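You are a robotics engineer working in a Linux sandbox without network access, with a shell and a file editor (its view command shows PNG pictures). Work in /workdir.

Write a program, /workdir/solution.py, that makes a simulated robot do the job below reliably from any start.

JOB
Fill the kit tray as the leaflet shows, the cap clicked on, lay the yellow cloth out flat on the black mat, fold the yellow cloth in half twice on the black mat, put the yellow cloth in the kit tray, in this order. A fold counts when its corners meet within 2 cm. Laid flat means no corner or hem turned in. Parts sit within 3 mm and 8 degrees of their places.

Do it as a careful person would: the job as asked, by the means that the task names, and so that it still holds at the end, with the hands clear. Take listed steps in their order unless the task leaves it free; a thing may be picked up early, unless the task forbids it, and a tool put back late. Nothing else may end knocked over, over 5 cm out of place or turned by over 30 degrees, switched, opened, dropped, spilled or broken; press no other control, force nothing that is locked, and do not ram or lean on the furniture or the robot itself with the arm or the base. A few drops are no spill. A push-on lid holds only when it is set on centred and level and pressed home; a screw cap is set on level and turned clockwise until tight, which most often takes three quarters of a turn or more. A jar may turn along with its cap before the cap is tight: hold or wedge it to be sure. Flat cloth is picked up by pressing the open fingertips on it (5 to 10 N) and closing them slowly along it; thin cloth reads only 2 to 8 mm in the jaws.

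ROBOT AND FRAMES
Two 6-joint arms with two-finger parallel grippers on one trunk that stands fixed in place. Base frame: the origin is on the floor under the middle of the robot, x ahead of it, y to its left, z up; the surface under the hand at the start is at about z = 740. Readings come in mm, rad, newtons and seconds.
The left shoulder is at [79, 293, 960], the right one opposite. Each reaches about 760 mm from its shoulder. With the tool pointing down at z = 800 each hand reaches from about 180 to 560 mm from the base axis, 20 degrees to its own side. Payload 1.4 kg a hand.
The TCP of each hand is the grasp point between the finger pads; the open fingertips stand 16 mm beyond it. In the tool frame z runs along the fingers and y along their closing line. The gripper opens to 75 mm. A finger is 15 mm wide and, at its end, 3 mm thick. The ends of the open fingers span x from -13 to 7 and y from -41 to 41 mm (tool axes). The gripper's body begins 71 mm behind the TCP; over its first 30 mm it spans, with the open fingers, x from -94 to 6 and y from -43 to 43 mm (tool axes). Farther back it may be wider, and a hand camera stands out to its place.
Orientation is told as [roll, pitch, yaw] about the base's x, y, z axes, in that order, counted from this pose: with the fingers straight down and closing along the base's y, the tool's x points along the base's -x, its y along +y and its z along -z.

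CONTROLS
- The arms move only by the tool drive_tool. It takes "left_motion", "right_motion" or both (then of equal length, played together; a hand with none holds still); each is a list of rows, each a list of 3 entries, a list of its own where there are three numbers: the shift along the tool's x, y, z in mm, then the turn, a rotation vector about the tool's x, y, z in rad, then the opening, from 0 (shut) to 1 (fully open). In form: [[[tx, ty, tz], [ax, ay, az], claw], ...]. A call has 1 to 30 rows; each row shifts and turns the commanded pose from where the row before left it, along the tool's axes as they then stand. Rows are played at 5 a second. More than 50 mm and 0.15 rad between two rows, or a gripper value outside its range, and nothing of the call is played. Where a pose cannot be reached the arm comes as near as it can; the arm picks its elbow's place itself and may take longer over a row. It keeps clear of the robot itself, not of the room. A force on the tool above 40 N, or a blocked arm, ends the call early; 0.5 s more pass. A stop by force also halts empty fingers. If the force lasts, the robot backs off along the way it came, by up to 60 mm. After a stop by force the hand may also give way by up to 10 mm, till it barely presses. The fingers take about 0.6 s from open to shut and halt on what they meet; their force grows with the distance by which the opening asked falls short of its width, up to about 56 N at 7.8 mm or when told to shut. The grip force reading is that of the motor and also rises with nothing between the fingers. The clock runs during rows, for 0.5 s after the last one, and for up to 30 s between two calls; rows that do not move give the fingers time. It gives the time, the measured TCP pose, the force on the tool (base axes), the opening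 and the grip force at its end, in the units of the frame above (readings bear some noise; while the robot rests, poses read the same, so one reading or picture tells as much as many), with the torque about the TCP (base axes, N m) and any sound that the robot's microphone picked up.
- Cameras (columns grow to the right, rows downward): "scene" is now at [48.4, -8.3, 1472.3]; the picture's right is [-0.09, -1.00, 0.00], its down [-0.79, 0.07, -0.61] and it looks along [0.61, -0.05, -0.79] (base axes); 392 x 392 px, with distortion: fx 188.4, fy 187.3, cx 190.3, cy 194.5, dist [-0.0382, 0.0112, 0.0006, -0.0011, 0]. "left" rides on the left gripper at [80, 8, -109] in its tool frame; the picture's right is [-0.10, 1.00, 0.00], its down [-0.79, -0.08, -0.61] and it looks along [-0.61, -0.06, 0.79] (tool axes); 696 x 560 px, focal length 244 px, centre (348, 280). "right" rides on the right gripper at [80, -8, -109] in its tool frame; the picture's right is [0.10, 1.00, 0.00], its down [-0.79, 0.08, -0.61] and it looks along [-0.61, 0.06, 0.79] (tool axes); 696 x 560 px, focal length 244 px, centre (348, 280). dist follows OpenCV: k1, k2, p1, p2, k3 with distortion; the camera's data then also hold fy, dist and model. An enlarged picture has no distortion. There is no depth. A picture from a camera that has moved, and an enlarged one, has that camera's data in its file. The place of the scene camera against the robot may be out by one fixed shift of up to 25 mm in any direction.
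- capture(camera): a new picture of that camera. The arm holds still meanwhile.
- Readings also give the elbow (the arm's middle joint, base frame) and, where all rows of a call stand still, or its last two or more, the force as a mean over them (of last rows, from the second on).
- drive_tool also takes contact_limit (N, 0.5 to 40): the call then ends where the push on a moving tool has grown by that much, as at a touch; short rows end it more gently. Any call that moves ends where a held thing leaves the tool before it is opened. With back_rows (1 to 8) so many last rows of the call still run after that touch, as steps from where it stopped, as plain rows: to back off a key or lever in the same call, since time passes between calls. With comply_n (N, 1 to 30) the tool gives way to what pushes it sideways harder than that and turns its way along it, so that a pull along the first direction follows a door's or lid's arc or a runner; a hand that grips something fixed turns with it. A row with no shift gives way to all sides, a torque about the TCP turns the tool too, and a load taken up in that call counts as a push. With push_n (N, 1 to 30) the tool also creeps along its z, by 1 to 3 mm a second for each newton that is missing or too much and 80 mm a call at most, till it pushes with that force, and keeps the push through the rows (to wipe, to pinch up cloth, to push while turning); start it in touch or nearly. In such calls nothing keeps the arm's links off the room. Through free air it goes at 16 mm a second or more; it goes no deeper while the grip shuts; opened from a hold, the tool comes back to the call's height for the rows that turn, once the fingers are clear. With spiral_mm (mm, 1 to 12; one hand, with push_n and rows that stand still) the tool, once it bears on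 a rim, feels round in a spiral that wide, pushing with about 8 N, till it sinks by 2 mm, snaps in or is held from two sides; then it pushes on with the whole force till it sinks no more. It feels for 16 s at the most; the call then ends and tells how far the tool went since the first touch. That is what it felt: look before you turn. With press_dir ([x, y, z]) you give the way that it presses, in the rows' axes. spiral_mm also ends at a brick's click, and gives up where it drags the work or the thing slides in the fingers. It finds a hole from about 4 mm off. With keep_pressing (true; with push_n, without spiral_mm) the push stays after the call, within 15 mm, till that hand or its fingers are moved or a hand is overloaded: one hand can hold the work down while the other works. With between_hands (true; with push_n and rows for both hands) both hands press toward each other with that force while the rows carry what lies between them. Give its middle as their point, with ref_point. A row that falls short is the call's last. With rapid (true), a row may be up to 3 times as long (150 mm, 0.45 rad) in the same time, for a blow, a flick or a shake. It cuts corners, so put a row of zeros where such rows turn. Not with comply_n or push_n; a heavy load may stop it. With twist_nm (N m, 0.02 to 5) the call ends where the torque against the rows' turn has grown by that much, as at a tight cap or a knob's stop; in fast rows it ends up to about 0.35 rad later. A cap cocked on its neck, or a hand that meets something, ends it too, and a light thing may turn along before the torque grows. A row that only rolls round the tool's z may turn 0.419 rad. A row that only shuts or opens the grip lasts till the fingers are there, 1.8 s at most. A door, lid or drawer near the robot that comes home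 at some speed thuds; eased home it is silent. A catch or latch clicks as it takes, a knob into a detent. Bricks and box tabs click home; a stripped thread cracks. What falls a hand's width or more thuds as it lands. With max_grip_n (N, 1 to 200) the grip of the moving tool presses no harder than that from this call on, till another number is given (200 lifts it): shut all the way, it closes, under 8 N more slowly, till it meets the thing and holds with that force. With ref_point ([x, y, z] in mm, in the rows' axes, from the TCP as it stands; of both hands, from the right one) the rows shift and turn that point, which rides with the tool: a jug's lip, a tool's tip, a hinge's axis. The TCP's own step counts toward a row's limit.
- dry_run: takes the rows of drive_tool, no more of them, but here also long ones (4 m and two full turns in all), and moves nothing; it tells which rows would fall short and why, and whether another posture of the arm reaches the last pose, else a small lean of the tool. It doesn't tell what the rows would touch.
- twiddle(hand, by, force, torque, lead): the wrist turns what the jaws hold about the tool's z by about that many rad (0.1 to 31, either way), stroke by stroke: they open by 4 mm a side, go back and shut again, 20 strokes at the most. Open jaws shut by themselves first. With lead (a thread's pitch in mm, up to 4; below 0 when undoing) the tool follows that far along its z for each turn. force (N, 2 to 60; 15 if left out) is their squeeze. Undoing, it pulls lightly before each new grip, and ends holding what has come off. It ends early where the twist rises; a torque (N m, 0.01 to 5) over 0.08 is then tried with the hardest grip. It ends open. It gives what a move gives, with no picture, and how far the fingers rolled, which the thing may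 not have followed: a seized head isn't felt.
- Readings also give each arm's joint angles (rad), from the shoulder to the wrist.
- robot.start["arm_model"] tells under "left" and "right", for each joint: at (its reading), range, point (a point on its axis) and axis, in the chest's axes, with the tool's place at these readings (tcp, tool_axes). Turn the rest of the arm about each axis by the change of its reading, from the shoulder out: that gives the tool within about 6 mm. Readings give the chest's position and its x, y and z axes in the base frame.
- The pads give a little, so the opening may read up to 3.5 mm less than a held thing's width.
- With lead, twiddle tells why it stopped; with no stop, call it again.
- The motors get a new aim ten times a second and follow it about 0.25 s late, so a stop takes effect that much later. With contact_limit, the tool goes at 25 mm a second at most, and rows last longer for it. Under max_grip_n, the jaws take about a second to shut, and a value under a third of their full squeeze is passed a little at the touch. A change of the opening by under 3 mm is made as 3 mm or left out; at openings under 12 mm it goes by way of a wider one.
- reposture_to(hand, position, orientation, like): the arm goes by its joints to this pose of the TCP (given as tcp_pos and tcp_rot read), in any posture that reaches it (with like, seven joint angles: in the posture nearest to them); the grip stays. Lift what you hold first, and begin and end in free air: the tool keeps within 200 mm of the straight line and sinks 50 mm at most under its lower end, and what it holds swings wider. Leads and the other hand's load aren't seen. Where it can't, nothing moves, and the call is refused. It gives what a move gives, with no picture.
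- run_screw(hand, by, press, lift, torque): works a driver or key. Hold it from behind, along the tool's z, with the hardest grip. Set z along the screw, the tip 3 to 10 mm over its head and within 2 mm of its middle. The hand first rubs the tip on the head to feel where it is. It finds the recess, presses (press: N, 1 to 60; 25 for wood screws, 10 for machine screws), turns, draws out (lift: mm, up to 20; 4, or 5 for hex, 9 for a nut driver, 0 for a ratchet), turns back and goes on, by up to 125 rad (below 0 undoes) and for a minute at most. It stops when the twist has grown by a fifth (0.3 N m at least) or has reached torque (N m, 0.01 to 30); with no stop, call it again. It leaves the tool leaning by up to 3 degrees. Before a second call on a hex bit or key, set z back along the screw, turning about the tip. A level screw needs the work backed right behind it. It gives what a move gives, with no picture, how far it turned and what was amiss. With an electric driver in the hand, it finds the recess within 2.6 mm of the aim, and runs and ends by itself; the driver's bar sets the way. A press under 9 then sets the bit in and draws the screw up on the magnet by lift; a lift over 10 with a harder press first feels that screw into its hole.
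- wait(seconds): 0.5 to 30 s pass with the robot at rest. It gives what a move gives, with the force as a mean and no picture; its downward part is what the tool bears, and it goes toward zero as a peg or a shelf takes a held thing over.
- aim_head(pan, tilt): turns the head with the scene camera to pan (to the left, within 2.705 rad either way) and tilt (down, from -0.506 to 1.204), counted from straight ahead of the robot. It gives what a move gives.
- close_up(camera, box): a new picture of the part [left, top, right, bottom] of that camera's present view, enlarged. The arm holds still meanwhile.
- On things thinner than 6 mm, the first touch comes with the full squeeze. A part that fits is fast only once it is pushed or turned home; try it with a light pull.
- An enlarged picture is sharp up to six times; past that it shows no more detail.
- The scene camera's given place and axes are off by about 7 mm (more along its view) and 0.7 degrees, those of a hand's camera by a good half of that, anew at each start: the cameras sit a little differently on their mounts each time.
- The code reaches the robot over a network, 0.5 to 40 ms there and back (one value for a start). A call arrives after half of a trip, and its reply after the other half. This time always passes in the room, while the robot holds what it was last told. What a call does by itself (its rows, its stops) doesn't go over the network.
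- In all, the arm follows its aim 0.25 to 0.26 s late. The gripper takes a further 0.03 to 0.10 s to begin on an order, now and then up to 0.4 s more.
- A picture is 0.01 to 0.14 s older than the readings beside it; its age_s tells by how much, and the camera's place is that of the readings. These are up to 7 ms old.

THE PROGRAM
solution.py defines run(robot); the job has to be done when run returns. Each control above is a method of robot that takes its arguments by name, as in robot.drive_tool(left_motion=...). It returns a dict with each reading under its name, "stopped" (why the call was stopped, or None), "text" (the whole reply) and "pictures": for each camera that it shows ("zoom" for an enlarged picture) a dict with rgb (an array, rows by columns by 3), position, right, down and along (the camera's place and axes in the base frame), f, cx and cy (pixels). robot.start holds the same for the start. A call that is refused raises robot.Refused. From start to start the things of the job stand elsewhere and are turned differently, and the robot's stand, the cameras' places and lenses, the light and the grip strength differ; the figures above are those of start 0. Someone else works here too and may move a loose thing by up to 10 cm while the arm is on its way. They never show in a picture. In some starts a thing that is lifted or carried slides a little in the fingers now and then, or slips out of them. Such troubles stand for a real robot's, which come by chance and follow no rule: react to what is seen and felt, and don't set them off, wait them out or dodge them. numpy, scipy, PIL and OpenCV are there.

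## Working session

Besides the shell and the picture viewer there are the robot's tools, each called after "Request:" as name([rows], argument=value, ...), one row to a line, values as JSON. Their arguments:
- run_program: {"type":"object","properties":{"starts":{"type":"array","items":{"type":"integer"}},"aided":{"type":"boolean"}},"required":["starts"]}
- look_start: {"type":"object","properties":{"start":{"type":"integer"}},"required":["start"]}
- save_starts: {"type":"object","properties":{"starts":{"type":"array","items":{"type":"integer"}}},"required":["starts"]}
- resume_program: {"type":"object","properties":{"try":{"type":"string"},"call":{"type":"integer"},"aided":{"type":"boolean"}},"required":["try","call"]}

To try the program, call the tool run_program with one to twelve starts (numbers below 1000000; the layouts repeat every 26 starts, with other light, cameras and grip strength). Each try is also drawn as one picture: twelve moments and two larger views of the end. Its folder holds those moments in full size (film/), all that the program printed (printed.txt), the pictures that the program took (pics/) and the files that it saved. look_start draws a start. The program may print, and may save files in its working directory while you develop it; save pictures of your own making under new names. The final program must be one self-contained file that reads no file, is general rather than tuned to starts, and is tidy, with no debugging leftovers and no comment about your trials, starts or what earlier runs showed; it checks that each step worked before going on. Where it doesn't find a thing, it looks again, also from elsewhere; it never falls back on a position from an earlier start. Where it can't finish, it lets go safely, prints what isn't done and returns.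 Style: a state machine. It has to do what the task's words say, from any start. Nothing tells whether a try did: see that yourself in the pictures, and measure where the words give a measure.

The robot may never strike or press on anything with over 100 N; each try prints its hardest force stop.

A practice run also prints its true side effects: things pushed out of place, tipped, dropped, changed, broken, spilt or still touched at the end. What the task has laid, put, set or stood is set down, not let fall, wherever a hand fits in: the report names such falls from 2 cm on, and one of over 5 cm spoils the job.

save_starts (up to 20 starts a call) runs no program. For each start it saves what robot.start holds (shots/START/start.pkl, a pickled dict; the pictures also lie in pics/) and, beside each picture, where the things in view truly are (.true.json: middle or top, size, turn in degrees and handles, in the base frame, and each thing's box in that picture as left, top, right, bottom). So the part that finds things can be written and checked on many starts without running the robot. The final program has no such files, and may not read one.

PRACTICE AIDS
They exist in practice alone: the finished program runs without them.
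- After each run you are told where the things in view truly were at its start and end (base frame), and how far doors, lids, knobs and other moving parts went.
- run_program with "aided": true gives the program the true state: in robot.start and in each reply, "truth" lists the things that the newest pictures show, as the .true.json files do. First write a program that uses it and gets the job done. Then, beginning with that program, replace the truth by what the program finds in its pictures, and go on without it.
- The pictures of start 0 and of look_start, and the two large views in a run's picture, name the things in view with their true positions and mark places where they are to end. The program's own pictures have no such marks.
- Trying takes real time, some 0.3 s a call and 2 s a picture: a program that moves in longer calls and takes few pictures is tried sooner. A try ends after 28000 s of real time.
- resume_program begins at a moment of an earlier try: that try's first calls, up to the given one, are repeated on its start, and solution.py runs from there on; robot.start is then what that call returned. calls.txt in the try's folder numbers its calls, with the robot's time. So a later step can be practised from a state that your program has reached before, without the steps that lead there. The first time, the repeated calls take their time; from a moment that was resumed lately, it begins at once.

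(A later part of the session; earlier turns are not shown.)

```bash
cd /workdir && cat src/61_spreading.py
```

```text
# ---------------------------------------------------------------- laying the cloth out

HANG = 290.0                                # from this height the cloth hangs free


class Grab:
    """Two corners of the cloth's outline, and how likely they are the two ends of one of its hems.

    A hem is as long as a side, the more nearly so the less crumpled the cloth is, and it is evenly lit up to its
    edge where a fold is shaded."""

    def __init__(self, outline, left, right, view):
        self.left, self.right = left, right
        self.chord = norm(left.xy - right.xy)
        self.line = (left.xy - right.xy) / self.chord
        arc = min((np.roll(outline, -a.index, 0)[:(b.index - a.index) % len(outline)] for a, b in ((left, right), (right, left))), key=len)
        pixels = np.array([view.project(at(arc + left_of(unit(np.gradient(arc, axis=0))) * depth, 3))[15:-15] for depth in (4, 14)])
        steps = np.abs(np.diff(np.log(sample(view.gray, pixels) + 1), axis=0))[0, view.sees(pixels).all(0)]
        shading = (steps.sum() + 0.5) / (len(steps) + 5)
        self.leeway = np.interp(area(outline) / SIDE ** 2, [0.6, 0.8], [70, 15])
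        misfit = max(abs(len(arc) - SIDE - 2) - 9, 0) / self.leeway
        self.worth = expit((266 - self.chord) / 3) * expit(0.65 * np.log(left.belief * right.belief) - np.log(shading + 0.01) - misfit - 2.3)
        self.sense = 1 if cross2(self.line, outline.mean(0) - right.xy) > 0 else -1       # the hands move away from the cloth

    def shifted(self, shift):
        """The same pair, if the cloth lay elsewhere."""
        grab = copy.deepcopy(self)
        grab.left.xy, grab.right.xy = self.left.xy + shift, self.right.xy + shift
        return grab

    def matches(self, ends):
        """Whether it takes the cloth at these two points."""
        return norm(np.array([[self.left.xy], [self.right.xy]]) - ends).min(0).max() < 40


class Lane:
    """A way to lay the hanging cloth at a place: the hands come down along a run, from a start that may lie aside.

    If it begins beyond the bench's front edge, that edge opens whatever is turned under at the trailing hem."""

    def __init__(self, place, sense, run, aside=0.0, combs=False):
        self.place, self.sense, self.run, self.aside, self.combs, self.cost = place, sense, run, aside, combs, np.inf

    def paths(self, arms, span):
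        run, lift = self.run, 15 * (self.sense > 0)
        backs, heights = np.array([run, run, run - 30, run - 90, 50, 0]), (HANG, 195 + lift, 165 + lift, 140, 35, 15)
        middles = np.c_[self.sense * (SIDE / 2 - 9 - backs), np.sign(self.aside) * np.maximum(abs(self.aside) + backs - run, 0)]
        return {arm: [at(self.place.world(middle + [0, arm.side * span / 2]), height) for middle, height in zip(middles, heights)]
                for arm in arms}


class SpreadHands(ClothHands):
    """Lifts the cloth by its corners until it hangs free, and lays it down again while drawing it along."""

    OPENING = 42.0
    HEM_SPAN = SIDE - 2 * OPENING - 12      # between the fingertips, when they hold the two ends of a hem
    SINGLE = 3.1                            # a pinch of one layer reads less than this

    def __init__(self, rig, bench):
        super().__init__(rig, bench)
        self.lanes, self.hints, self.tried = None, [], []

    def free(self, points, margin=8.0):
        """Whether cloth that lies at these points keeps off what stands on the bench."""
        return all((np.abs(frame.local(points)) > half + margin).any(-1).all() for frame, half, _ in self.rig.obstacles.values())

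    def lift_paths(self, ends, place, span):
        """Paths from the two ends of the held edge up and round, to span apart over the place; and the turn."""
        held = Frame(ends.mean(0), heading(ends[0] - ends[1]) - np.pi / 2)
        turn, widths = wrap(place.yaw - held.yaw), np.interp(range(6), [-1, 1], [norm(ends[0] - ends[1]), span])
        frames = [Frame(held.xy + (place.xy - held.xy) * share, held.yaw + turn * share) for share in np.linspace(0, 1, 6)]
        return {arm: [at(frame.world([0, arm.side * width / 2]), height)
                      for frame, width, height in zip(frames, widths, (80, 200, 260, 280, HANG, HANG))] for arm in self.rig.arms}, turn

    def lane_cost(self, lane):
        """How awkward a lane is for the hands; inf if they cannot go along it."""
        paths, place = lane.paths(self.rig.arms, self.HEM_SPAN), lane.place
        if min(path[0][0] for path in paths.values()) < BEAM_FRONT + (18 if lane.combs else 45):
            return np.inf
        self.adopt(dict.fromkeys(paths, (place.yaw, hand_axes(place.yaw, 0.3))))
        swept = place.world(np.stack(grid(-lane.sense * np.arange(130, lane.run - 90, 20), np.arange(-125, 126, 25)), -1))
        return (self.carry_cost(paths, 0.0, level=True) + 0.2 * (lane.run < 290) + 0.4 * (not self.free(swept))
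                + 0.5 * (not lane.combs) + abs(lane.aside) / 300 + max(abs(self.rig.mat.local(place.xy)[1] + 0.23 * lane.aside) - 44, 0) / 50)

    def find_lanes(self):
        """The lanes to those places on the mat where the hands can go on to fold the cloth, best first."""
        mat, arms, lanes = self.rig.mat, self.rig.arms, []
        for x, y in zip(*grid([-20, 0, 20], [-38, -20, 0, 20, 38])):
            places = [Frame(mat.world([x, y]), yaw) for yaw in mat.yaw + np.arange(-1, 2) * np.pi / 2 if abs(yaw) < 1]
            plans = [self.plan({arm: place.world([0, arm.side * (SIDE / 2 - 12)]) for arm in arms}, dict.fromkeys(arms, place.axes[0]))
                     for place in places]
            if not any(plans) or not self.free(polygon_samples(places[0].world(box_corners([SIDE / 2] * 2)), 8, 0)[0]):
                continue
            over = (Lane(Frame(places[0].xy, mat.yaw), 1, x + SIDE / 2 - 9 - BENCH_EDGE + beyond, aside, True)
                    for beyond in (26, 14) for aside in (0, 30, 60, -60, 90, -90, 120, -120))
            options = [Lane(place, sense, run) for place in places for sense in (1, -1) for run in (330, 280)]
            for lane in options + list(itertools.islice((lane for lane in over if self.lane_cost(lane) < np.inf), 1)):
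                lane.cost = self.lane_cost(lane) + min(plan[0] for plan in plans if plan) + 0.1 * np.hypot(x / 20, y / 38)
                lanes.append(lane)
        return sorted((lane for lane in lanes if lane.cost < np.inf), key=lambda lane: lane.cost)

    def corners_of(self, sheet, views):
        """The corners of the cloth's outline, with what the last move tells about them."""
        corners = [corner for corner in find_corners(sheet.outline, views) if self.rig.mat.local(corner.xy)[0] > -MAT_HALF[0] - 22]
        for corner, (xy, odds) in itertools.product(corners, self.hints):
            xy = sheet.outline[(sheet.outline @ xy).argmax()] if norm(xy) < 2 else xy
            if norm(corner.xy - xy) < 30:
                corner.belief = odds * corner.belief / (1 + (odds - 1) * corner.belief)
        return corners

    def grabs_of(self, sheet, corners, view):
        """The pairs of corners, the most promising first.

        A pair that was tried just now counts for less. A tucked corner is to trail, and over the bench's edge at best."""
        grabs = [Grab(sheet.outline, a, b, view) for a, b in itertools.permutations(corners, 2)
                 if norm(a.xy - b.xy) > 150 and unit(a.xy - b.xy)[1] > -0.5]
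        for grab in grabs:
            grab.worth *= 0.4 ** sum(grab.matches(ends) for ends in self.tried) / self.rig.varied(1.0) ** 2
            if sheet.open:
                nicks = [sheet.nicks[norm(sheet.corners - corner.xy).argmin()] for corner in (grab.left, grab.right)]
                grab.worth *= np.interp(nicks, [4, 12], [1, 0.35]).prod() * (0.5 if grab.sense < 0 and self.lanes[0].combs else 1)
        return sorted(grabs, key=lambda grab: -grab.worth)

    def make_room(self, tip, spot, line):
        """The cost, the left hand's axes while it holds the cloth at tip, and the right hand's way to pinch at spot; or None."""
        left, right = self.rig.arms
        axes, *holding = self.carry_axes(left, tip, 0.0, False)
        costs, yaws, pinches = self.postures(right, spot, line, 0.6, [-1])
        best = cheapest_pair([(0.2 * holding[0], holding[1]), (costs, right.balls(tcp_for(at(spot), pinches), pinches))])
        return best and (best[0], axes[best[1][0]], (yaws[best[1][1]], pinches[best[1][1]]))

    def lane_for(self, ends, sense, span):
        """The cost and the lane for laying the cloth that the hands hold at these ends, or None."""
        for lane in [lane for lane in self.lanes if lane.sense == sense][:16]:
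            lift, turn = self.lift_paths(ends, lane.place, span)
            if (self.carry_cost(lane.paths(self.rig.arms, span), turn, level=True) < 2.5
                    and self.carry_cost(lift, np.linspace(0, turn, 6)) < 2.5):
                return lane.cost + 0.1 * turn ** 2, lane
        return None

    def plan_grab(self, grab):
        """The cost, the spots and the hands' ways for laying the cloth by these two corners, or None."""
        left, right = self.rig.arms
        spots = {arm: corner.xy + corner.inward * 16 - arm.side * grab.line * self.OPENING / 2
                 for arm, corner in ((left, grab.left), (right, grab.right))}
        first = self.plan({left: spots[left]}, {left: grab.line}, 0.6, {left: -1})
        if first is None:
            return None
        self.adopt(first[1])
        taut = grab.line * np.clip(grab.chord - 205, 0, self.OPENING) / 2
        ends = np.array([spots[left] - taut, spots[right] + taut])
        second = self.make_room(at(ends[0], 12), ends[1], grab.line)
        if second is None:
            return None
        self.adopt({right: second[2]})
        lane = self.lane_for(ends, grab.sense, max(norm(ends[0] - ends[1]), self.HEM_SPAN))
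        return lane and (first[0] + second[0] + lane[0], spots, first[1] | {right: second[2]})

    def best_grab(self, grabs):
        """The most promising of the pairs that the hands can take, with its plan; or None."""
        best = (0.0, None)
        for grab in grabs[:14]:
            plan = grab.worth > best[0] and self.plan_grab(grab)
            if plan and grab.worth / (1 + 0.15 * plan[0]) > best[0]:
                best = (grab.worth / (1 + 0.15 * plan[0]), (grab, *plan[1:]))
        return best[1]

    def take_pair(self, grab, spots, ways):
        """Pinch one corner, lean that hand out of the way and pinch the other; True if both hold."""
        rig, (left, right) = self.rig, self.rig.arms
        axes = ways[right][1]
        places = (tcp_for(at(spots[right] - grab.line * 110 + [ahead, 0], 150), axes) for ahead in (0, 40, 80))
        aside = next((right.reach((place, axes)) for place in places if rig.allows(right, place, axes[None], 0.1, 25)), None)
        self.approach({left: spots[left]}, ways, self.OPENING, None if aside is None else {right: aside})
        if not self.take(left, spots[left], -grab.left.inward, self.OPENING, within=grab.leeway + 22):
            return False
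        give = np.r_[grab.line, 0] * -np.clip(grab.chord - 205, 0, self.OPENING) / 2
        tip, spot, upright = at(self.tip(left)[:2], 12), spots[right] - give[:2] * 0.6, left.goal
        room = self.make_room(tip + give, spot, grab.line)
        if room is not None:
            self.follow({left: [(tcp_for(tip, room[1]), room[1])]})
            self.approach({right: spot}, {right: room[2]}, self.OPENING)
            if self.take(right, spot, -grab.right.inward, self.OPENING, give, grab.leeway + 22):
                return True
            rig.park(right)
            self.follow({left: [upright]})
        log('   room', room is not None)
        self.spread({left: grab.line}, self.OPENING)
        return False

    def lay_by_pair(self, grab, spots, ways):
        """True if the cloth was lifted by both corners and laid on the mat."""
        rig, (left, right) = self.rig, self.rig.arms
        self.tried.append(np.array([grab.left.xy, grab.right.xy]))
        if not self.take_pair(grab, spots, ways):
            return False
        self.hints, self.tried = [], []
        ends = np.array([self.tip(arm)[:2] for arm in rig.arms])
        span = max(norm(ends[0] - ends[1]), self.HEM_SPAN + 2 * self.OPENING - sum(self.bite.values()))
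        found = self.lane_for(ends, grab.sense, span) or self.lane_for(ends, -grab.sense, span)
        if found is None:
            return False
        lane = found[1]
        place, sense = lane.place, lane.sense
        lift, turn = self.lift_paths(ends, place, span)
        log('   gaps', left.gap, right.gap, 'width', round(norm(ends[0] - ends[1])), 'span', round(span), 'turn', round(turn, 2), 'lane', rig.mat.local(place.xy), round(place.yaw, 2), (lane.sense, round(lane.run)), lane.aside, 'COMBS' * lane.combs, list(self.bite.values()))
        self.carry({arm: path[:1] for arm, path in lift.items()})
        self.carry({arm: path[1:] for arm, path in lift.items()}, turn)
        paths = lane.paths(rig.arms, span)
        self.carry({arm: path[:1] for arm, path in paths.items()})
        self.carry({arm: path[1:] for arm, path in paths.items()}, level=True)
        kept, odds = self.holds(*spots), [2.0 if arm.gap < self.SINGLE else 0.4 for arm in rig.arms]
        self.spread({arm: place.axes[1] * arm.side for arm in spots}, self.OPENING)
        self.tried = [place.world([[sense * SIDE / 2, arm.side * (span / 2 + self.OPENING + 6)] for arm in rig.arms])]
        self.hints = [*zip(self.tried[0], odds), (-sense * place.axes[0], 2.0)]
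        return kept

    def plan_tow(self, grab):
        """The corner and the plan for drawing the cloth along the bench until both hands reach this pair; or None."""
        mat, options = self.rig.mat, []
        for (corner, other), arm, sense in itertools.product(itertools.permutations([grab.left, grab.right]), self.rig.arms, (1, -1)):
            middle, line = mat.world([-20, 10]), unit(corner.xy - other.xy)
            way, spot = unit(middle - other.xy), corner.xy + corner.inward * 16 - line * self.OPENING / 2
            end = middle + way * 95
            plan = way @ line > 0.2 and (end - spot) @ way > 50 and self.plan({arm: spot}, {arm: line}, 0.8, {arm: sense})
            if plan:
                self.adopt(plan[1])
                path = [at(spot, 50), at((spot + end) / 2, 60), at(end, 15)]
                turn = wrap(heading(way) + sense * np.pi / 2 - plan[1][arm][0])
                cost = plan[0] + self.carry_cost({arm: path}, np.linspace(0, turn, 3), level=True) - way @ line
                options.append((cost, corner, arm, spot, plan[1], path, turn))
        best = min(options, key=lambda option: option[0], default=(np.inf,))
        return best[1:] if best[0] < np.inf else None

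    def tow(self, corner, arm, spot, ways, path, turn):
        """True if the cloth was drawn along the bench by the corner."""
        self.approach({arm: spot}, ways, self.OPENING)
        if not self.take(arm, spot, -corner.inward, self.OPENING):
            return False
        log('   tow gap', arm.gap, arm.name, 'turn', round(turn, 2), self.rig.mat.local(np.array(path)[[0, -1]]).round())
        way = unit(path[-1][:2] - spot)
        self.carry({arm: [self.tip(arm) + UP * 40, *path[1:]]}, turn + ways[arm][0] - self.yaw[arm], level=True)
        kept, odds = self.holds(arm), 3.0 if arm.gap < self.SINGLE else 0.5
        self.spread({arm: way}, self.OPENING)
        self.hints, self.tried = [(path[-1][:2] + way * self.OPENING, odds)], []
        return kept

    def plan_trail(self, corner):
        """The corner and the plan for lifting the cloth by it and drawing it out where both hands reach it; or None."""
        mat, options = self.rig.mat, []
        spot = corner.xy + corner.inward * (13 + self.OPENING / 2)
        for arm, sense in itertools.product(self.rig.arms, (1, -1)):
            plan = self.plan({arm: spot}, {arm: corner.inward}, 0.8, {arm: sense})
            if plan is None:
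                continue
            self.adopt(plan[1])
            lines = []
            for x, y, way in zip(*grid([-60, -20, 20, 60], [-30, 0, 30, 60], np.arange(16) * np.pi / 8)):
                lane = Frame(mat.world([x, y]), way)
                strip = lane.world(np.stack(grid(np.arange(-190, 171, 30), [-70, 0, 70]), -1))
                if self.free(strip, 20) and mat.local(strip)[:, 0].min() > -165 and strip[:, 0].min() > 200:
                    lines.append((norm(lane.xy - [400, 0]) / 300 + 0.6 * np.cos(way) ** 2, lane))
            for cost, lane in sorted(lines, key=lambda line: line[0])[:24]:
                path = [at(lane.world([along, 0]), height) for along, height in ((-190, 335), (-175, 300), (100, 35), (140, 15))]
                turn = wrap(lane.yaw + sense * np.pi / 2 - plan[1][arm][0] + np.pi)
                options.append((cost + plan[0] + self.carry_cost({arm: path}, turn, level=True), corner, arm, spot, plan[1], path, turn))
        best = min(options, key=lambda option: option[0], default=(np.inf,))
        return best[1:] if best[0] < np.inf else None

    def trail(self, corner, arm, spot, ways, path, turn):
        """True if the cloth was lifted by the corner and drawn out behind it."""
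        self.approach({arm: spot}, ways, self.OPENING)
        if not self.take(arm, spot, -corner.inward, self.OPENING):
            return False
        start, way = self.tip(arm), unit(path[-1] - path[0] - UP * (path[-1] - path[0])[2])[:2]
        log('   gap', arm.gap, arm.name, 'turn', round(turn, 2), self.rig.mat.local(np.array(path)[[0, -1]]).round())
        self.carry({arm: [start + UP * 70, at(start + (path[0] - start) * 0.3, 280), path[0]]}, turn + ways[arm][0] - self.yaw[arm])
        self.carry({arm: path[1:]}, level=True)
        kept, odds = self.holds(arm), 3.0 if arm.gap < self.SINGLE else 0.5
        self.spread({arm: way}, self.OPENING)
        self.hints, self.tried = [(path[-1][:2] + way * (self.OPENING + 10), odds), (-way, 4.0)], []
        return kept

    def plan_stroke(self, starts, ends):
        """The cost, the tracks and the axes for drawing two points of the cloth to their ends, or None."""
        count, plans = int(norm(ends - starts).max() / 12) + 3, []
        for arms in (self.rig.arms, self.rig.arms[::-1]):
            tracks = {arm: np.linspace(start, end, count) for arm, start, end in zip(arms, starts, ends)}
            plan = self.shove_plan(tracks, 0.0)
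            if plan is not None:
                plans.append((plan[0], tracks, plan[1]))
        return min(plans, key=lambda plan: plan[0], default=None)

    def plan_drawing(self, sheet, grab):
        """A stroke on the leading corners that draws the spread cloth to where both hands reach this pair; or None."""
        mat = self.rig.mat
        for shift in sorted(np.stack(grid([-40, 0, 40], np.arange(-220, 221, 40)), -1) @ mat.axes, key=norm):
            outline = sheet.outline + shift
            if (mat.local(outline)[:, 0].min() > -MAT_HALF[0] and self.free(outline, 15)
                    and all(self.plan_grab(grab.shifted(shift - unit(shift) * short)) for short in (0, 18))):
                leading = sheet.outline[sheet.tips[np.argsort(sheet.corners @ shift)[2:]]]
                for depth in (35, 70):
                    starts = leading + unit(sheet.centre - leading) * depth
                    if plan := self.plan_stroke(starts, starts + shift):
                        return plan
        return None

    def fetch(self, spot):
        """True if the cloth was pinched at this spot and set down on the mat."""
        plans = [self.plan({arm: spot}, {arm: left_of(unit(spot - arm.base))}, 1.0) for arm in self.rig.arms]
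        if not any(plans):
            return False
        ways = min(filter(None, plans), key=lambda plan: plan[0])[1]
        spots = dict.fromkeys(ways, spot)
        self.approach(spots, ways, self.OPENING)
        held = self.pinch(spots, self.OPENING)
        self.carry(dict.fromkeys(ways, [at(spot, 60), at(spot + (self.rig.mat.xy - spot) * 0.3, 220)]))
        self.let_go()
        return held

    def plan_clearing(self, xy):
        """A stroke that draws the cloth along the bench, away from this place; or None."""
        outline, along = self.bench.cloth, self.rig.mat.axes[1]
        edge, way = outline[norm(outline - xy).argmin()], along * np.sign((outline.mean(0) - xy) @ along)
        starts = [edge + unit(outline.mean(0) - edge) * depth for depth in (40, 55, 70)]
        tracks = ({arm: np.linspace(start, start + way * 60, 6)} for start in starts for arm in self.rig.arms)
        return next(((track, plan[1]) for track in tracks if (plan := self.shove_plan(track, 0.0))), None)

    def plan_wiping(self, sheet):
        """A stroke out over the corner that is turned in the most, while the other hand holds the cloth down; or None."""
        k = sheet.nicks.argmax()
        corner, inward = sheet.corners[k], unit(sheet.centre - sheet.corners[k])
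        strokes = ((corner + inward * np.array([[sheet.nicks[k] + 24], [pin]]), corner + inward * np.array([[2], [pin]]))
                   for pin in (290, 250, 210, 170))
        return next(filter(None, itertools.starmap(self.plan_stroke, strokes)), None)

    def plan_smoothing(self, sheet, place, margin):
        """A stroke on two opposite corners that squares the cloth up and takes it towards the place, or None.

        It goes no farther than to bring the corners this far inside the mat, since cloth ripples where it is pushed."""
        turn = np.clip(wrap(4 * (place.yaw - sheet.frame.yaw)) / 4, -0.25, 0.25)
        for share in np.linspace(0, 1, 11):
            frame = Frame(sheet.centre + (place.xy - sheet.centre) * share, sheet.frame.yaw + turn * share)
            aims = frame.world(sheet.frame.local(sheet.corners))
            if (np.abs(self.rig.mat.local(aims)) < MAT_HALF - margin).all():
                break
        inward = unit(sheet.centre - sheet.corners)
        for k, depth in itertools.product(np.argsort(sheet.diagonals), (20, 45, 80, 105)):
            stretch = max(SIDE * 2 ** 0.5 + 6 - sheet.diagonals[k], 0) / 2 * (k == sheet.diagonals.argmin())
            plan = self.plan_stroke((sheet.corners + inward * depth)[k::2], (aims + unit(frame.xy - aims) * (depth - stretch))[k::2])
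            if plan is not None:
                return plan
        return None
```

```bash
cd /workdir && grep -n "ALONG" src/*.py; grep -n "class Sheet" -A75 src/55_cloth_sight.py; grep -n "def pick" -A48 src/59_parts.py
```

```text
src/62_folding.py:80:    SHORT, ALONG, ARC = 1.5, 0.5, 92.0
src/62_folding.py:114:        end = hem.opposite + hem.along * (self.ALONG - STRIP_BITE[1]) - hem.inward * (STRIP_BITE[0] + self.SHORT)
87:class Sheet:
88-    """The outline of the cloth as it lies, and the four-sided shape that fits it.
89-
90-    Seen along the heading nearest to yaw, the corners are far left, near left, near right and far right."""
91-
92-    def __init__(self, outline, yaw=0.0):
93-        self.outline, self.area = outline, area(outline)
94-        centre, _, angle = cv2.minAreaRect(outline.astype(np.float32))
95-        frame = Frame(centre, yaw + wrap(4 * (np.radians(angle) - yaw)) / 4)
96-        self.tips = (frame.local(outline) @ box_corners([1, 1]).T).argmax(0)
97-        lines = []
98-        for first, last in zip(self.tips, np.roll(self.tips, -1)):
99-            count = max((last - first) % len(outline), 12)
100-            points = outline[(first + np.arange(count // 10, count - count // 10)) % len(outline)]
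101-            fit = cv2.fitLine(points.astype(np.float32), cv2.DIST_HUBER, 1.0, 0.01, 0.01).ravel().astype(float)
102-            along = fit[:2] * np.sign(fit[:2] @ (points[-1] - points[0]))
103-            lines.append((fit[2:] + left_of(along) * OUTLINE_BLUR, along))
104-        self.corners = np.array([a + u * cross2(b - a, v) / max(cross2(u, v), 0.3)
105-                                 for (a, u), (b, v) in zip(lines[-1:] + lines, lines)])
106-        self.centre = self.corners.mean(0)
107-        self.edges = np.roll(self.corners, -1, 0) - self.corners
108-        self.sides = norm(self.edges)
109-        self.diagonals = norm(self.corners[:2] - self.corners[2:])
110-        self.frame = Frame(self.centre, heading(self.edges[2] - self.edges[0] + left_of(self.edges[1] - self.edges[3])))
111-        self.half = np.array([self.sides[::2].mean(), self.sides[1::2].mean()]) / 2
112-        self.nicks = np.array([norm(outline - corner).min() for corner in self.corners])
113-        misses = np.abs(np.min(cross2(unit(self.edges), outline[:, None] - self.corners), 1) + OUTLINE_BLUR)
114-        self.bulge = misses[(norm(outline[:, None] - self.corners) > 1.5 * self.nicks + 15).all(1)].max(initial=0)
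115-        sharp = norm(outline[(self.tips + 10) % len(outline)] - outline[self.tips - 10]) < 16.8
116-        self.nicks[sharp & (self.nicks < 12)] *= 0.4
117-
118-    @property
119-    def middle(self):
120-        """The point that lies deepest inside the outline."""
121-        outline = self.outline.astype(np.float32)
122-        points = (outline[::25, None] + outline[::25]).reshape(-1, 2) / 2
123-        return max(points.astype(float), key=lambda xy: cv2.pointPolygonTest(outline, tuple(xy), True))
124-
125-    @property
126-    def open(self):
127-        """Whether it is the whole square, but for ripples and tucked corners."""
128-        return np.abs(self.sides - SIDE).max() < 22 and self.area > SIDE ** 2 * 0.96 and self.nicks.max() < 36 and self.bulge < 11
129-
130-    def sharp(self, smoothed):
131-        """Whether no corner is turned in; once the cloth has been smoothed, one may stand up a little."""
132-        return self.nicks.max() < 5 + 3.7 * smoothed
133-
134-    def flat(self, smoothed):
135-        """Whether it is the whole square, with no corner or hem turned in."""
136-        return (self.open and self.sharp(smoothed) and np.abs(self.sides - SIDE - 2).max() < 7 + 2 * smoothed
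137-                and np.ptp(self.diagonals) < 15 and self.bulge < 7 + 2 * smoothed)
138-
139-    @property
140-    def quartered(self):
141-        """Whether it is folded twice, with the corners meeting."""
142-        return np.abs(self.half - 65).max() < 12 and 14000 < self.area < 20500 and self.nicks.max() < 13
143-
144-    @property
145-    def packed(self):
146-        """Whether it still has the size of that pad, allowing for the sag that it gets in being carried."""
147-        return 12000 < self.area < 20500
87:    def pick(self, hold):
88-        """True if the hand has lifted the part."""
89-        rig, arm, part, axes = self.rig, hold.arm, hold.part, hold.axes
90-        back, opening = axes[:, 2] * self.STAND_OFF, (2 * part.radius + 22) / FULL_GAP
91-        rig.park(rig.other(arm))
92-        rig.swing({arm: rig.joint_path(arm, [(hold.pose[0] + hold.offset - back, axes)])[0]}, claws={arm: opening})
93-        pose = self.sight(hold)
94-        log('   sight', part.name, pose and (pose[0] - hold.pose[0]).round(1))
95-        if pose is None or norm(pose[0] - hold.pose[0]) > 20 or pose[1] @ hold.pose[1] < 0.97:
96-            return False
97-        position = pose[0] + hold.offset
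98-        position = next((position - axes[:, 2] * short for short in (0, 3) if arm.reach((position - axes[:, 2] * short, axes), 0.03) is not None),
99-                        position - axes[:, 2] * 6)
100-        rig.line(arm, (position - back * 0.7, axes), (position - back * 0.2, axes), step=12)
101-        rig.line(arm, (position, axes), step=7)
102-        rig.settle(arm, within=3)
103-        rig.grip({arm: 0}, 7, max_grip_n=30)
104-        hand = arm.pose
105-        log('   gap', arm.gap, 'miss', (hand[0] - position).round(1))
106-        self.part = part
107-        if abs(arm.gap - 2 * part.radius + 1) > 4:
108-            self.release(arm)
109-            return False
110-        self.bench.put(part, None)
111-        self.take_in(arm, ((pose[0] - hand[0]) @ hand[1] * [1, 0, 1], unit(pose[1] @ hand[1] * [1, 0, 1])))
112-        return rig.shift(arm, UP * 25, step=8)
113-
114-    def take_in(self, arm, inside):
115-        """Note the part's pose in the tool's axes."""
116-        self.inside, arm.load = inside, self.part.balls(*inside)
117-
118-    def held(self, hand):
119-        return hand[0] + hand[1] @ self.inside[0], hand[1] @ self.inside[1]
120-
121-    def hand_for(self, axes, pose):
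122-        """The hand's pose, with about these axes, that brings the held part to this pose."""
123-        axis = axes @ self.inside[1]
124-        axes = rot(unit(np.cross(axis, pose[1])) * np.arccos(np.clip(axis @ pose[1], -1, 1))) @ axes
125-        return pose[0] - axes @ self.inside[0], axes
126-
127-    def measure(self, arm, part):
128-        """See how the part sits in the fingers; gives the picture, or None if the part is not there."""
129-        view = self.rig.hand_zoom(arm, part.hull(*self.held(arm.pose)), 20)
130-        hand, (foot, axis) = view.hand, self.inside
131-        grip = -(foot @ axis)
132-
133-        def pose(x):
134-            turned = rot([x[4], x[3], 0]) @ axis
135-            return hand[0] + hand[1] @ (foot + (axis - turned) * grip + x[:3]), hand[1] @ turned
```

```bash
cd /workdir && grep -n "def settle" -A40 src/30_rig.py src/20_arm.py | head -90; grep -n "def relax" -A10 src/20_arm.py; grep -E "STATE|SHOW|nick|stroke|gaps" runs/180_start277/log.txt | cut -c1-200 | tail -60
```

```text
src/30_rig.py:100:    def settle(self, *arms, within=2.0):
src/30_rig.py-101-        """Lead the joints on until friction no longer keeps the hands off their aims."""
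src/30_rig.py-102-        for _ in range(4):
src/30_rig.py-103-            off = [arm for arm in arms if norm(arm.pose[0] - arm.goal[0]) > within]
src/30_rig.py-104-            for arm in off:
src/30_rig.py-105-                arm.lead = arm.lead + np.clip(arm.aim - arm.q, -0.02, 0.02)
src/30_rig.py-106-            if not off or not self.play({arm: [arm.aim] for arm in off}):
src/30_rig.py-107-                return
src/30_rig.py-108-
src/30_rig.py-109-    def swing_path(self, arm, start, end, step):
src/30_rig.py-110-        """A path by the joints that sinks no lower than the line between its ends."""
src/30_rig.py-111-        heights = [arm.true_chain(q)[0][2] for q in (start, end)]
src/30_rig.py-112-        for count in itertools.count(1):
src/30_rig.py-113-            path = [start + (end - start) * i / count for i in range(count + 1)]
src/30_rig.py-114-            poses = [arm.chain(q)[:2] for q in path]
src/30_rig.py-115-            twists = np.array([twist_between(a, b) for a, b in zip(poses, poses[1:])])
src/30_rig.py-116-            if norm(twists[:, :3]).max() < step and norm(twists[:, 3:]).max() < 0.105:
src/30_rig.py-117-                break
src/30_rig.py-118-        for i in range(1, count):
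src/30_rig.py-119-            position, axes = arm.true_chain(path[i])[:2]
src/30_rig.py-120-            lack = heights[0] + (heights[1] - heights[0]) * i / count - position[2]
src/30_rig.py-121-            raised = arm.reach((position + UP * lack, axes), -0.02) if lack > 0 else None
src/30_rig.py-122-            path[i] = path[i] if raised is None else raised
src/30_rig.py-123-        return path[1:]
src/30_rig.py-124-
src/30_rig.py-125-    @staticmethod
src/30_rig.py-126-    def raised(arm, q, rise):
src/30_rig.py-127-        """Joint readings with the hand higher by rise, and drawn in as far as that takes."""
src/30_rig.py-128-        position, axes = arm.true_chain(q)[:2]
src/30_rig.py-129-        inward = np.r_[unit(arm.base - position[:2]), 0]
src/30_rig.py-130-        lifted = (arm.reach((position + UP * rise + inward * pull, axes), 0.0) for pull in np.arange(0, 2 * rise, 15))
src/30_rig.py-131-        return next((found for found in lifted if found is not None), q)
src/30_rig.py-132-
src/30_rig.py-133-    def lift(self, arm, rise):
src/30_rig.py-134-        """Raise a hand straight up, as long as it reaches that."""
src/30_rig.py-135-        return self.play({arm: [self.raised(arm, arm.aim, height) for height in np.linspace(0, rise, int(rise / 6) + 2)[1:]]})
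src/30_rig.py-136-
src/30_rig.py-137-    def route(self, arm, end, step, gap):
src/30_rig.py-138-        """A path by the joints on which the hand and its load keep clear of what stands about."""
src/30_rig.py-139-        best = (-np.inf, None)
src/30_rig.py-140-        for first, last in sorted(itertools.product((0, 50, 100, 160), repeat=2), key=sum):
50:    def relax(self):
51-        """Aim at where the joints are, so that the hand presses on nothing."""
52-        self.aim, self.lead = self.q.copy(), np.zeros(6)
53-
54-    def nudge(self, turns):
55-        """Lead the joints that are to turn a little further than before, until they slip."""
56-        senses = np.sign(turns)
57-        strain = np.maximum(senses * (self.aim + self.lead - self.q) + 0.0015, 0.6 * self.friction + 0.6 * np.abs(turns))
58-        self.aim = np.where(senses, self.q + turns, self.aim)
59-        self.lead = np.where(senses, senses * strain - turns, self.lead)
60-
#2 call 327 area 23459 sides [  6. 240. 181. 263.] diag [234. 266.] nicks [ 0.1  0.5 28.1  1.6] bulge 223.3
STATE lay_out 347.8 44 473
   gaps 2.3 2.0 width 135 span 144 turn -0.92 lane [  0. -20.] 0.0 (-1, 330) 0.0  [42.0, 52.0]
STATE flatten 419.7 47 663
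#3 call 375 area 61060 sides [249. 251. 239. 246.] diag [357. 339.] nicks [ 0.6  0.2 15.  14.5] bulge 10.4
STATE smooth 434.3 48 676
   stroke (np.float64(0.29), [(array([-143.,   69.]), array([15., 19.])), (array([  48., -160.]), array([39., 13.]))])
STATE flatten 452.9 49 704
#4 call 393 area 64535 sides [254. 252. 250. 252.] diag [351. 360.] nicks [ 0.5  0.7  1.8 13. ] bulge 4.6
STATE smooth 460.8 49 712
   stroke (np.float64(0.15), [(array([  73., -134.]), array([ 24., -26.])), (array([-98.,  52.]), array([0., 0.]))])
STATE flatten 479.2 50 734
#5 call 411 area 59858 sides [245. 243. 239. 246.] diag [319. 367.] nicks [ 1.9  2.4  0.4 15.5] bulge 3.5
STATE lay_out 486.8 50 742
   gaps 2.3 2.0 width 155 span 155 turn 0.02 lane [  0. -20.] 0.0 (-1, 330) 0.0  [42.0, 42.0]
STATE flatten 536.2 52 848
#6 call 444 area 64717 sides [251. 252. 256. 250.] diag [348. 365.] nicks [ 1.3  0.7  0.4 19.8] bulge 2.7
STATE smooth 542.9 53 856
   stroke (np.float64(0.22), [(array([  92., -117.]), array([ 30., -30.])), (array([-82.,  57.]), array([0., 0.]))])
STATE flatten 562.7 53 881
#7 call 464 area 60319 sides [238. 240. 249. 250.] diag [318. 371.] nicks [ 2.2  1.1  1.8 21.6] bulge 5.0
STATE smooth 570.5 53 887
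   stroke False
STATE lay_out 570.5 53 887
   gaps 2.3 2.3 width 160 span 160 turn 0.02 lane [  0. -20.] 0.0 (-1, 330) 0.0  [42.0, 42.0]
STATE flatten 620.3 56 1007
#8 call 498 area 65058 sides [250. 253. 257. 251.] diag [351. 363.] nicks [ 1.   0.2  0.5 18.5] bulge 2.6
STATE smooth 627.0 56 1013
   stroke (np.float64(0.19), [(array([  88., -122.]), array([ 28., -29.])), (array([-83.,  58.]), array([0., 0.]))])
STATE flatten 646.4 56 1049
#9 call 517 area 60101 sides [239. 241. 249. 247.] diag [317. 371.] nicks [ 2.5  0.9  1.  21.7] bulge 4.2
STATE smooth 654.1 57 1059
   stroke False
STATE lay_out 654.1 57 1059
   gaps 2.3 2.3 width 159 span 159 turn 0.08 lane [  0. -20.] 0.0 (-1, 330) 0.0  [42.0, 42.0]
STATE flatten 703.9 59 1148
#10 call 550 area 64946 sides [250. 252. 257. 251.] diag [349. 365.] nicks [ 1.   0.1  0.8 19.8] bulge 3.1
STATE smooth 710.6 59 1152
   stroke (np.float64(0.22), [(array([  92., -115.]), array([ 30., -30.])), (array([-81.,  59.]), array([0., 0.]))])
STATE flatten 728.4 60 1168
#11 call 567 area 60428 sides [240. 240. 248. 250.] diag [319. 370.] nicks [ 1.7  0.7  1.4 20.6] bulge 4.7
STATE smooth 736.3 60 1174
   stroke False
STATE lay_out 736.3 60 1174
   gaps 2.0 2.3 width 161 span 161 turn 0.03 lane [  0. -20.] 0.0 (-1, 330) 0.0  [42.0, 42.0]
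STATE flatten 786.0 63 1274
#12 call 600 area 64997 sides [250. 252. 257. 252.] diag [350. 364.] nicks [ 0.8  0.3  0.7 19.4] bulge 2.7
STATE smooth 792.6 63 1279
   stroke (np.float64(0.22), [(array([  92., -119.]), array([ 29., -30.])), (array([-79.,  59.]), array([0., 0.]))])
STATE flatten 810.5 63 1297
#13 call 617 area 60459 sides [239. 241. 249. 250.] diag [319. 370.] nicks [ 2.   0.6  1.4 21. ] bulge 3.9
STATE smooth 818.3 63 1304
   stroke False
STATE lay_out 818.3 63 1304
STATE flatten 837.4 65 1328
#14 call 633 area 62438 sides [249. 247. 244. 249.] diag [338. 361.] nicks [ 0.8  0.2  1.4 15.2] bulge 2.8
STATE lay_out 843.5 66 1333
   gaps 2.3 2.3 width 152 span 154 turn -1.53 lane [  0. -20.] 0.0 (1, 300) -120 COMBS [42.0, 42.0]
STATE flatten 902.1 68 1495
#15 call 673 area 51895 sides [236. 186. 260. 227.] diag [324. 319.] nicks [12.5  1.   1.9  1.7] bulge 16.9
```

```bash
cd /workdir && sed -n 20,99p src/30_rig.py; grep -n "sight\|gap\|STATE\|TROUBLE" runs/180_start269/log.txt | head -30 | cut -c1-160; grep -E "^#|stroke|gaps" runs/180_start264/log.txt | cut -c1-170 | tail -32
```

```text
        return costs + self.variety * self.chance.random(np.shape(costs))

    def other(self, arm):
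        return self.right if arm is self.left else self.left

    def heard(self, reply):
        self.reply = reply
        self.snaps += "snap" in reply["text"] or "click" in reply["text"]
        for arm in self.arms:
            arm.update(reply)
        return reply

    def play(self, paths, claws=None, **options):
        """Drive along paths of joint readings of equal length; True if the call ran to its end."""
        count = len(next(iter(paths.values())))
        for first in range(0, count, 30):
            motions = {}
            for arm, path in paths.items():
                claw = np.broadcast_to((claws or {}).get(arm, arm.claw), count)
                motions[arm.name + "_motion"] = [arm.row_to(*row) for row in list(zip(path, claw))[first:first + 30]]
            reply = self.heard(self.robot.drive_tool(**motions, **options))
            short = "out of reach" in reply["text"]
            if reply["stopped"] or short or "push_n" in options or "comply_n" in options:
                for arm in self.arms if "is now the measured one" in reply["text"] else paths:
                    arm.rest_here()
            if short:
                self.sync(*paths)
            if reply["stopped"] or short:
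                return False
        return True

    def sync(self, *arms):
        """In free air, give the robot an absolute aim so that its commanded pose is known again."""
        for arm in arms:
            if arm.in_step:
                continue
            position, axes = arm.chain(arm.aim)[:2]
            angles = Rotation.from_matrix(axes @ TOOL_DOWN).as_euler("xyz")
            like = np.zeros(7)
            like[arm.joints] = arm.aim
            try:
                self.heard(self.robot.reposture_to(hand=arm.name, position=position.tolist(),
                                                   orientation=angles.tolist(), like=like.tolist()))
            except self.robot.Refused:
                continue
            arm.command, arm.lead, arm.in_step = (position, axes), np.zeros(6), not self.reply["stopped"]

    @staticmethod
    def joint_path(arm, poses):
        path = []
        for pose in poses:
            q = arm.reach(pose, -0.02)
            if q is None:
                raise Trouble(f"the {arm.name} hand cannot reach {np.round(pose[0])}")
            path.append(q)
        return path

    def move(self, goals, step=20.0, claws=None, **options):
        """Move hands in straight lines through their lists of poses, in step with each other."""
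        poses = {arm: [] for arm in goals}
        starts = {arm: arm.goal for arm in goals}
        for ends in zip(*goals.values()):
            twists = {arm: twist_between(starts[arm], end) for arm, end in zip(goals, ends)}
            count = max(max(norm(t[:3]) / step, norm(t[3:]) / min(0.105, step / 150)) for t in twists.values())
            count = max(int(np.ceil(count)), 1)
            for arm, end in zip(goals, ends):
                poses[arm] += [shifted(starts[arm], twists[arm] * (i + 1) / count) for i in range(count)]
                starts[arm] = end
        return self.play({arm: self.joint_path(arm, poses[arm]) for arm in goals}, claws, **options)

    def line(self, arm, *poses, step=20.0, claw=None, **options):
        return self.move({arm: poses}, step, None if claw is None else {arm: claw}, **options)

    def shift(self, arm, offset, **options):
        position, axes = arm.goal
        return self.line(arm, (position + offset, axes), **options)

    def grip(self, claws, rows=4, **options):
        return self.play({arm: [arm.aim] * rows for arm in claws}, claws, **options)

1:STATE calibrate 0.0 0 0
2:STATE survey 66.2 6 67
3:STATE fill 66.9 8 81
5:   sight spray [ 1.6  1.7 -0.3]
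6:   gap 30.8 miss [ 0.6  0.4 -1. ]
13:STATE survey 101.8 10 117
15:STATE fill 107.3 11 126
17:   sight cap [1.5 2.1 0.3]
18:   gap 23.8 miss [-0.4  0.6 -2.3]
47:STATE survey 172.4 13 203
49:STATE fill 177.1 14 210
52:   sight brush [6.9 6.7 0.1]
53:   gap 23.9 miss [-15.3  -4.7 -26.5]
54:TROUBLE the brush was not picked up
55:STATE survey 206.4 17 238
57:STATE fill 207.1 18 246
60:   sight brush [6.6 5.3 0.1]
61:   gap 25.3 miss [-19.4  -2.5 -34. ]
62:TROUBLE the brush was not picked up
63:STATE survey 235.8 22 279
65:STATE fill 236.5 23 292
68:   sight tube [ 2.9  2.8 -0.1]
69:   gap 24.9 miss [-0.4 -0.3  0. ]
71:STATE survey 262.5 26 318
73:STATE fill 267.9 28 331
76:   sight tube [0.3 3.8 0.1]
77:   gap 25.1 miss [-1.1 -1.6 -0.8]
79:STATE survey 290.9 30 357
81:STATE fill 295.1 32 370
84:   sight tube [0.  3.7 0.1]
#1 call 239 area 18852 sides [292. 262. 148.  20.] diag [143. 277.] nicks [16.  53.5 17.5  0.8] bulge 181.5
#2 call 259 area 26205 sides [150. 194.  89. 278.] diag [276. 244.] nicks [23.3 39.4 20.8  0.7] bulge 26.7
   gaps 2.7 2.1 width 91 span 154 turn 0.91 lane [0. 0.] 0.0 (-1, 330) 0.0  [42.0, 42.0]
#3 call 298 area 60315 sides [221. 239. 258. 253.] diag [347. 339.] nicks [19.   3.7  0.8  1.7] bulge 12.4
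   gaps 2.1 2.1 width 141 span 154 turn -0.19 lane [0. 0.] 0.0 (1, 312) 0 COMBS [42.0, 42.0]
#4 call 336 area 62421 sides [234. 254. 255. 253.] diag [347. 357.] nicks [20.4  0.3  0.5  3. ] bulge 9.9
   stroke (np.float64(0.08), [(array([ 97., 107.]), array([31., 29.])), (array([-82., -62.]), array([0., 0.]))])
#5 call 355 area 59820 sides [236. 240. 246. 248.] diag [364. 320.] nicks [18.8  1.9  0.7  0.1] bulge 7.0
   gaps 2.1 2.1 width 158 span 158 turn 0.2 lane [0. 0.] 0.0 (-1, 330) 0.0  [42.0, 42.0]
#6 call 389 area 63052 sides [256. 247. 247. 254.] diag [356. 354.] nicks [15.6  0.1 21.5  1.8] bulge 19.3
   gaps 2.1 2.1 width 151 span 154 turn -0.03 lane [0. 0.] 0.0 (1, 312) 0 COMBS [42.0, 42.0]
#7 call 425 area 62094 sides [243. 266. 258. 228.] diag [337. 365.] nicks [24.1  3.4  4.7  1.6] bulge 9.0
   stroke (np.float64(0.08), [(array([83., 75.]), array([34., 31.])), (array([-97., -87.]), array([0., 0.]))])
#8 call 441 area 58177 sides [244. 246. 238. 229.] diag [347. 330.] nicks [31.7  2.4  1.6  0.3] bulge 9.7
   gaps 2.3 2.1 width 157 span 157 turn 0.1 lane [0. 0.] 0.0 (-1, 330) 0.0  [42.0, 42.0]
#9 call 474 area 60036 sides [241. 225. 256. 260.] diag [365. 328.] nicks [18.9  2.1 13.3  1.4] bulge 5.0
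   gaps 2.1 1.9 width 165 span 165 turn -1.5 lane [0. 0.] 0.0 (-1, 330) 0.0  [42.0, 42.0]
#10 call 507 area 62998 sides [242. 250. 256. 250.] diag [352. 353.] nicks [ 0.7  9.2  1.  19.2] bulge 8.2
   stroke (np.float64(0.22), [(array([ 99., -89.]), array([ 30., -28.])), (array([-81.,  79.]), array([0., 0.]))])
#11 call 525 area 59175 sides [234. 241. 250. 249.] diag [315. 371.] nicks [ 1.9 13.8  2.  22.2] bulge 14.6
   gaps 2.3 2.1 width 151 span 154 turn 0.08 lane [0. 0.] 0.0 (-1, 330) 0.0  [42.0, 42.0]
#12 call 558 area 63723 sides [253. 252. 248. 251.] diag [350. 359.] nicks [ 0.6 11.8  1.4  4.6] bulge 3.5
   stroke (np.float64(0.15), [(array([-116.,  110.]), array([-25.,  23.])), (array([ 71., -63.]), array([0., 0.]))])
#13 call 576 area 60946 sides [246. 244. 245. 246.] diag [328. 365.] nicks [ 1.4 11.5  1.8 14.6] bulge 3.6
   stroke False
#14 call 594 area 61410 sides [250. 239. 243. 252.] diag [332. 363.] nicks [ 0.1  1.5  1.3 12.1] bulge 6.5
   gaps 2.3 2.1 width 157 span 157 turn -1.67 lane [0. 0.] 0.0 (1, 312) 0 COMBS [42.0, 42.0]
#15 call 633 area 63890 sides [257. 248. 245. 253.] diag [361. 348.] nicks [2.1 0.1 3.7 1. ] bulge 8.1
```

```bash
cd /workdir && grep -n "def update" -A12 src/20_arm.py; grep -n "def rest_here" -A8 src/20_arm.py; awk '$0 ~ /^ *[0-9]+/' runs/180_start269/calls.txt | awk '{ if ($0 ~ / (18[0-9]|19[0-9]|20[0-6])\.[0-9]/) print }' | cut -c1-260 | head -24; grep -n "settle(" src/*.py | cut -c1-120
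```

```text
85:    def update(self, reply):
86-        name = self.name
87-        axes = Rotation.from_euler("xyz", reply[name + "_tcp_rot"]).as_matrix() @ TOOL_DOWN
88-        self.reading = (np.array(reply[name + "_tcp_pos"], float), axes)
89-        self.q = self.solve(self.reading, np.array(reply[name + "_joint angles"])[self.joints], self.chain)[0]
90-        self.gap = float(reply[name + "_finger_gap"])
91-        self.force = np.array(reply[name + "_contact_force"], float)
92-
93-    def chain(self, q):
94-        """TCP, tool axes, joint axes and joint points as the robot itself reckons them."""
95-        turn, shift = np.eye(3), np.zeros(3)
96-        axes, points = np.empty((6, 3)), np.empty((6, 3))
97-        for i, angle in enumerate(q - self.home):
45:    def rest_here(self):
46-        """Go on from where the hand is; the robot's own commanded pose is then known only roughly."""
47-        self.aim, self.lead = self.q.copy(), np.zeros(6)
48-        self.command, self.in_step = self.reading, False
49-
50-    def relax(self):
51-        """Aim at where the joints are, so that the hand presses on nothing."""
52-        self.aim, self.lead = self.q.copy(), np.zeros(6)
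53-
164 181.5 s drive_tool
165 188.1 s drive_tool
166 188.1 s close_up
167 190.1 s drive_tool
168 191.0 s drive_tool
169 191.8 s drive_tool
170 192.5 s drive_tool
171 193.7 s drive_tool
172 195.0 s drive_tool
173 196.5 s drive_tool
174 198.5 s drive_tool
175 199.2 s reposture_to
176 199.9 s reposture_to
177 206.4 s drive_tool
src/30_rig.py:100:    def settle(self, *arms, within=2.0):
src/59_parts.py:102:        rig.settle(arm, within=3)
src/59_parts.py:347:        rig.settle(arm, within=3)
src/60_cloth_moves.py:112:        rig.settle(*starts, within=2.5)
src/60_cloth_moves.py:162:        rig.settle(*spots, within=2.5)
src/62_folding.py:282:        rig.settle(*spots)
src/62_folding.py:317:        self.rig.settle(other, within=3)
src/62_folding.py:335:        rig.settle(arm)
src/62_folding.py:375:        rig.settle(arm); REL('down', plan)
src/62_folding.py:381:            rig.settle(arm, within=3)
```

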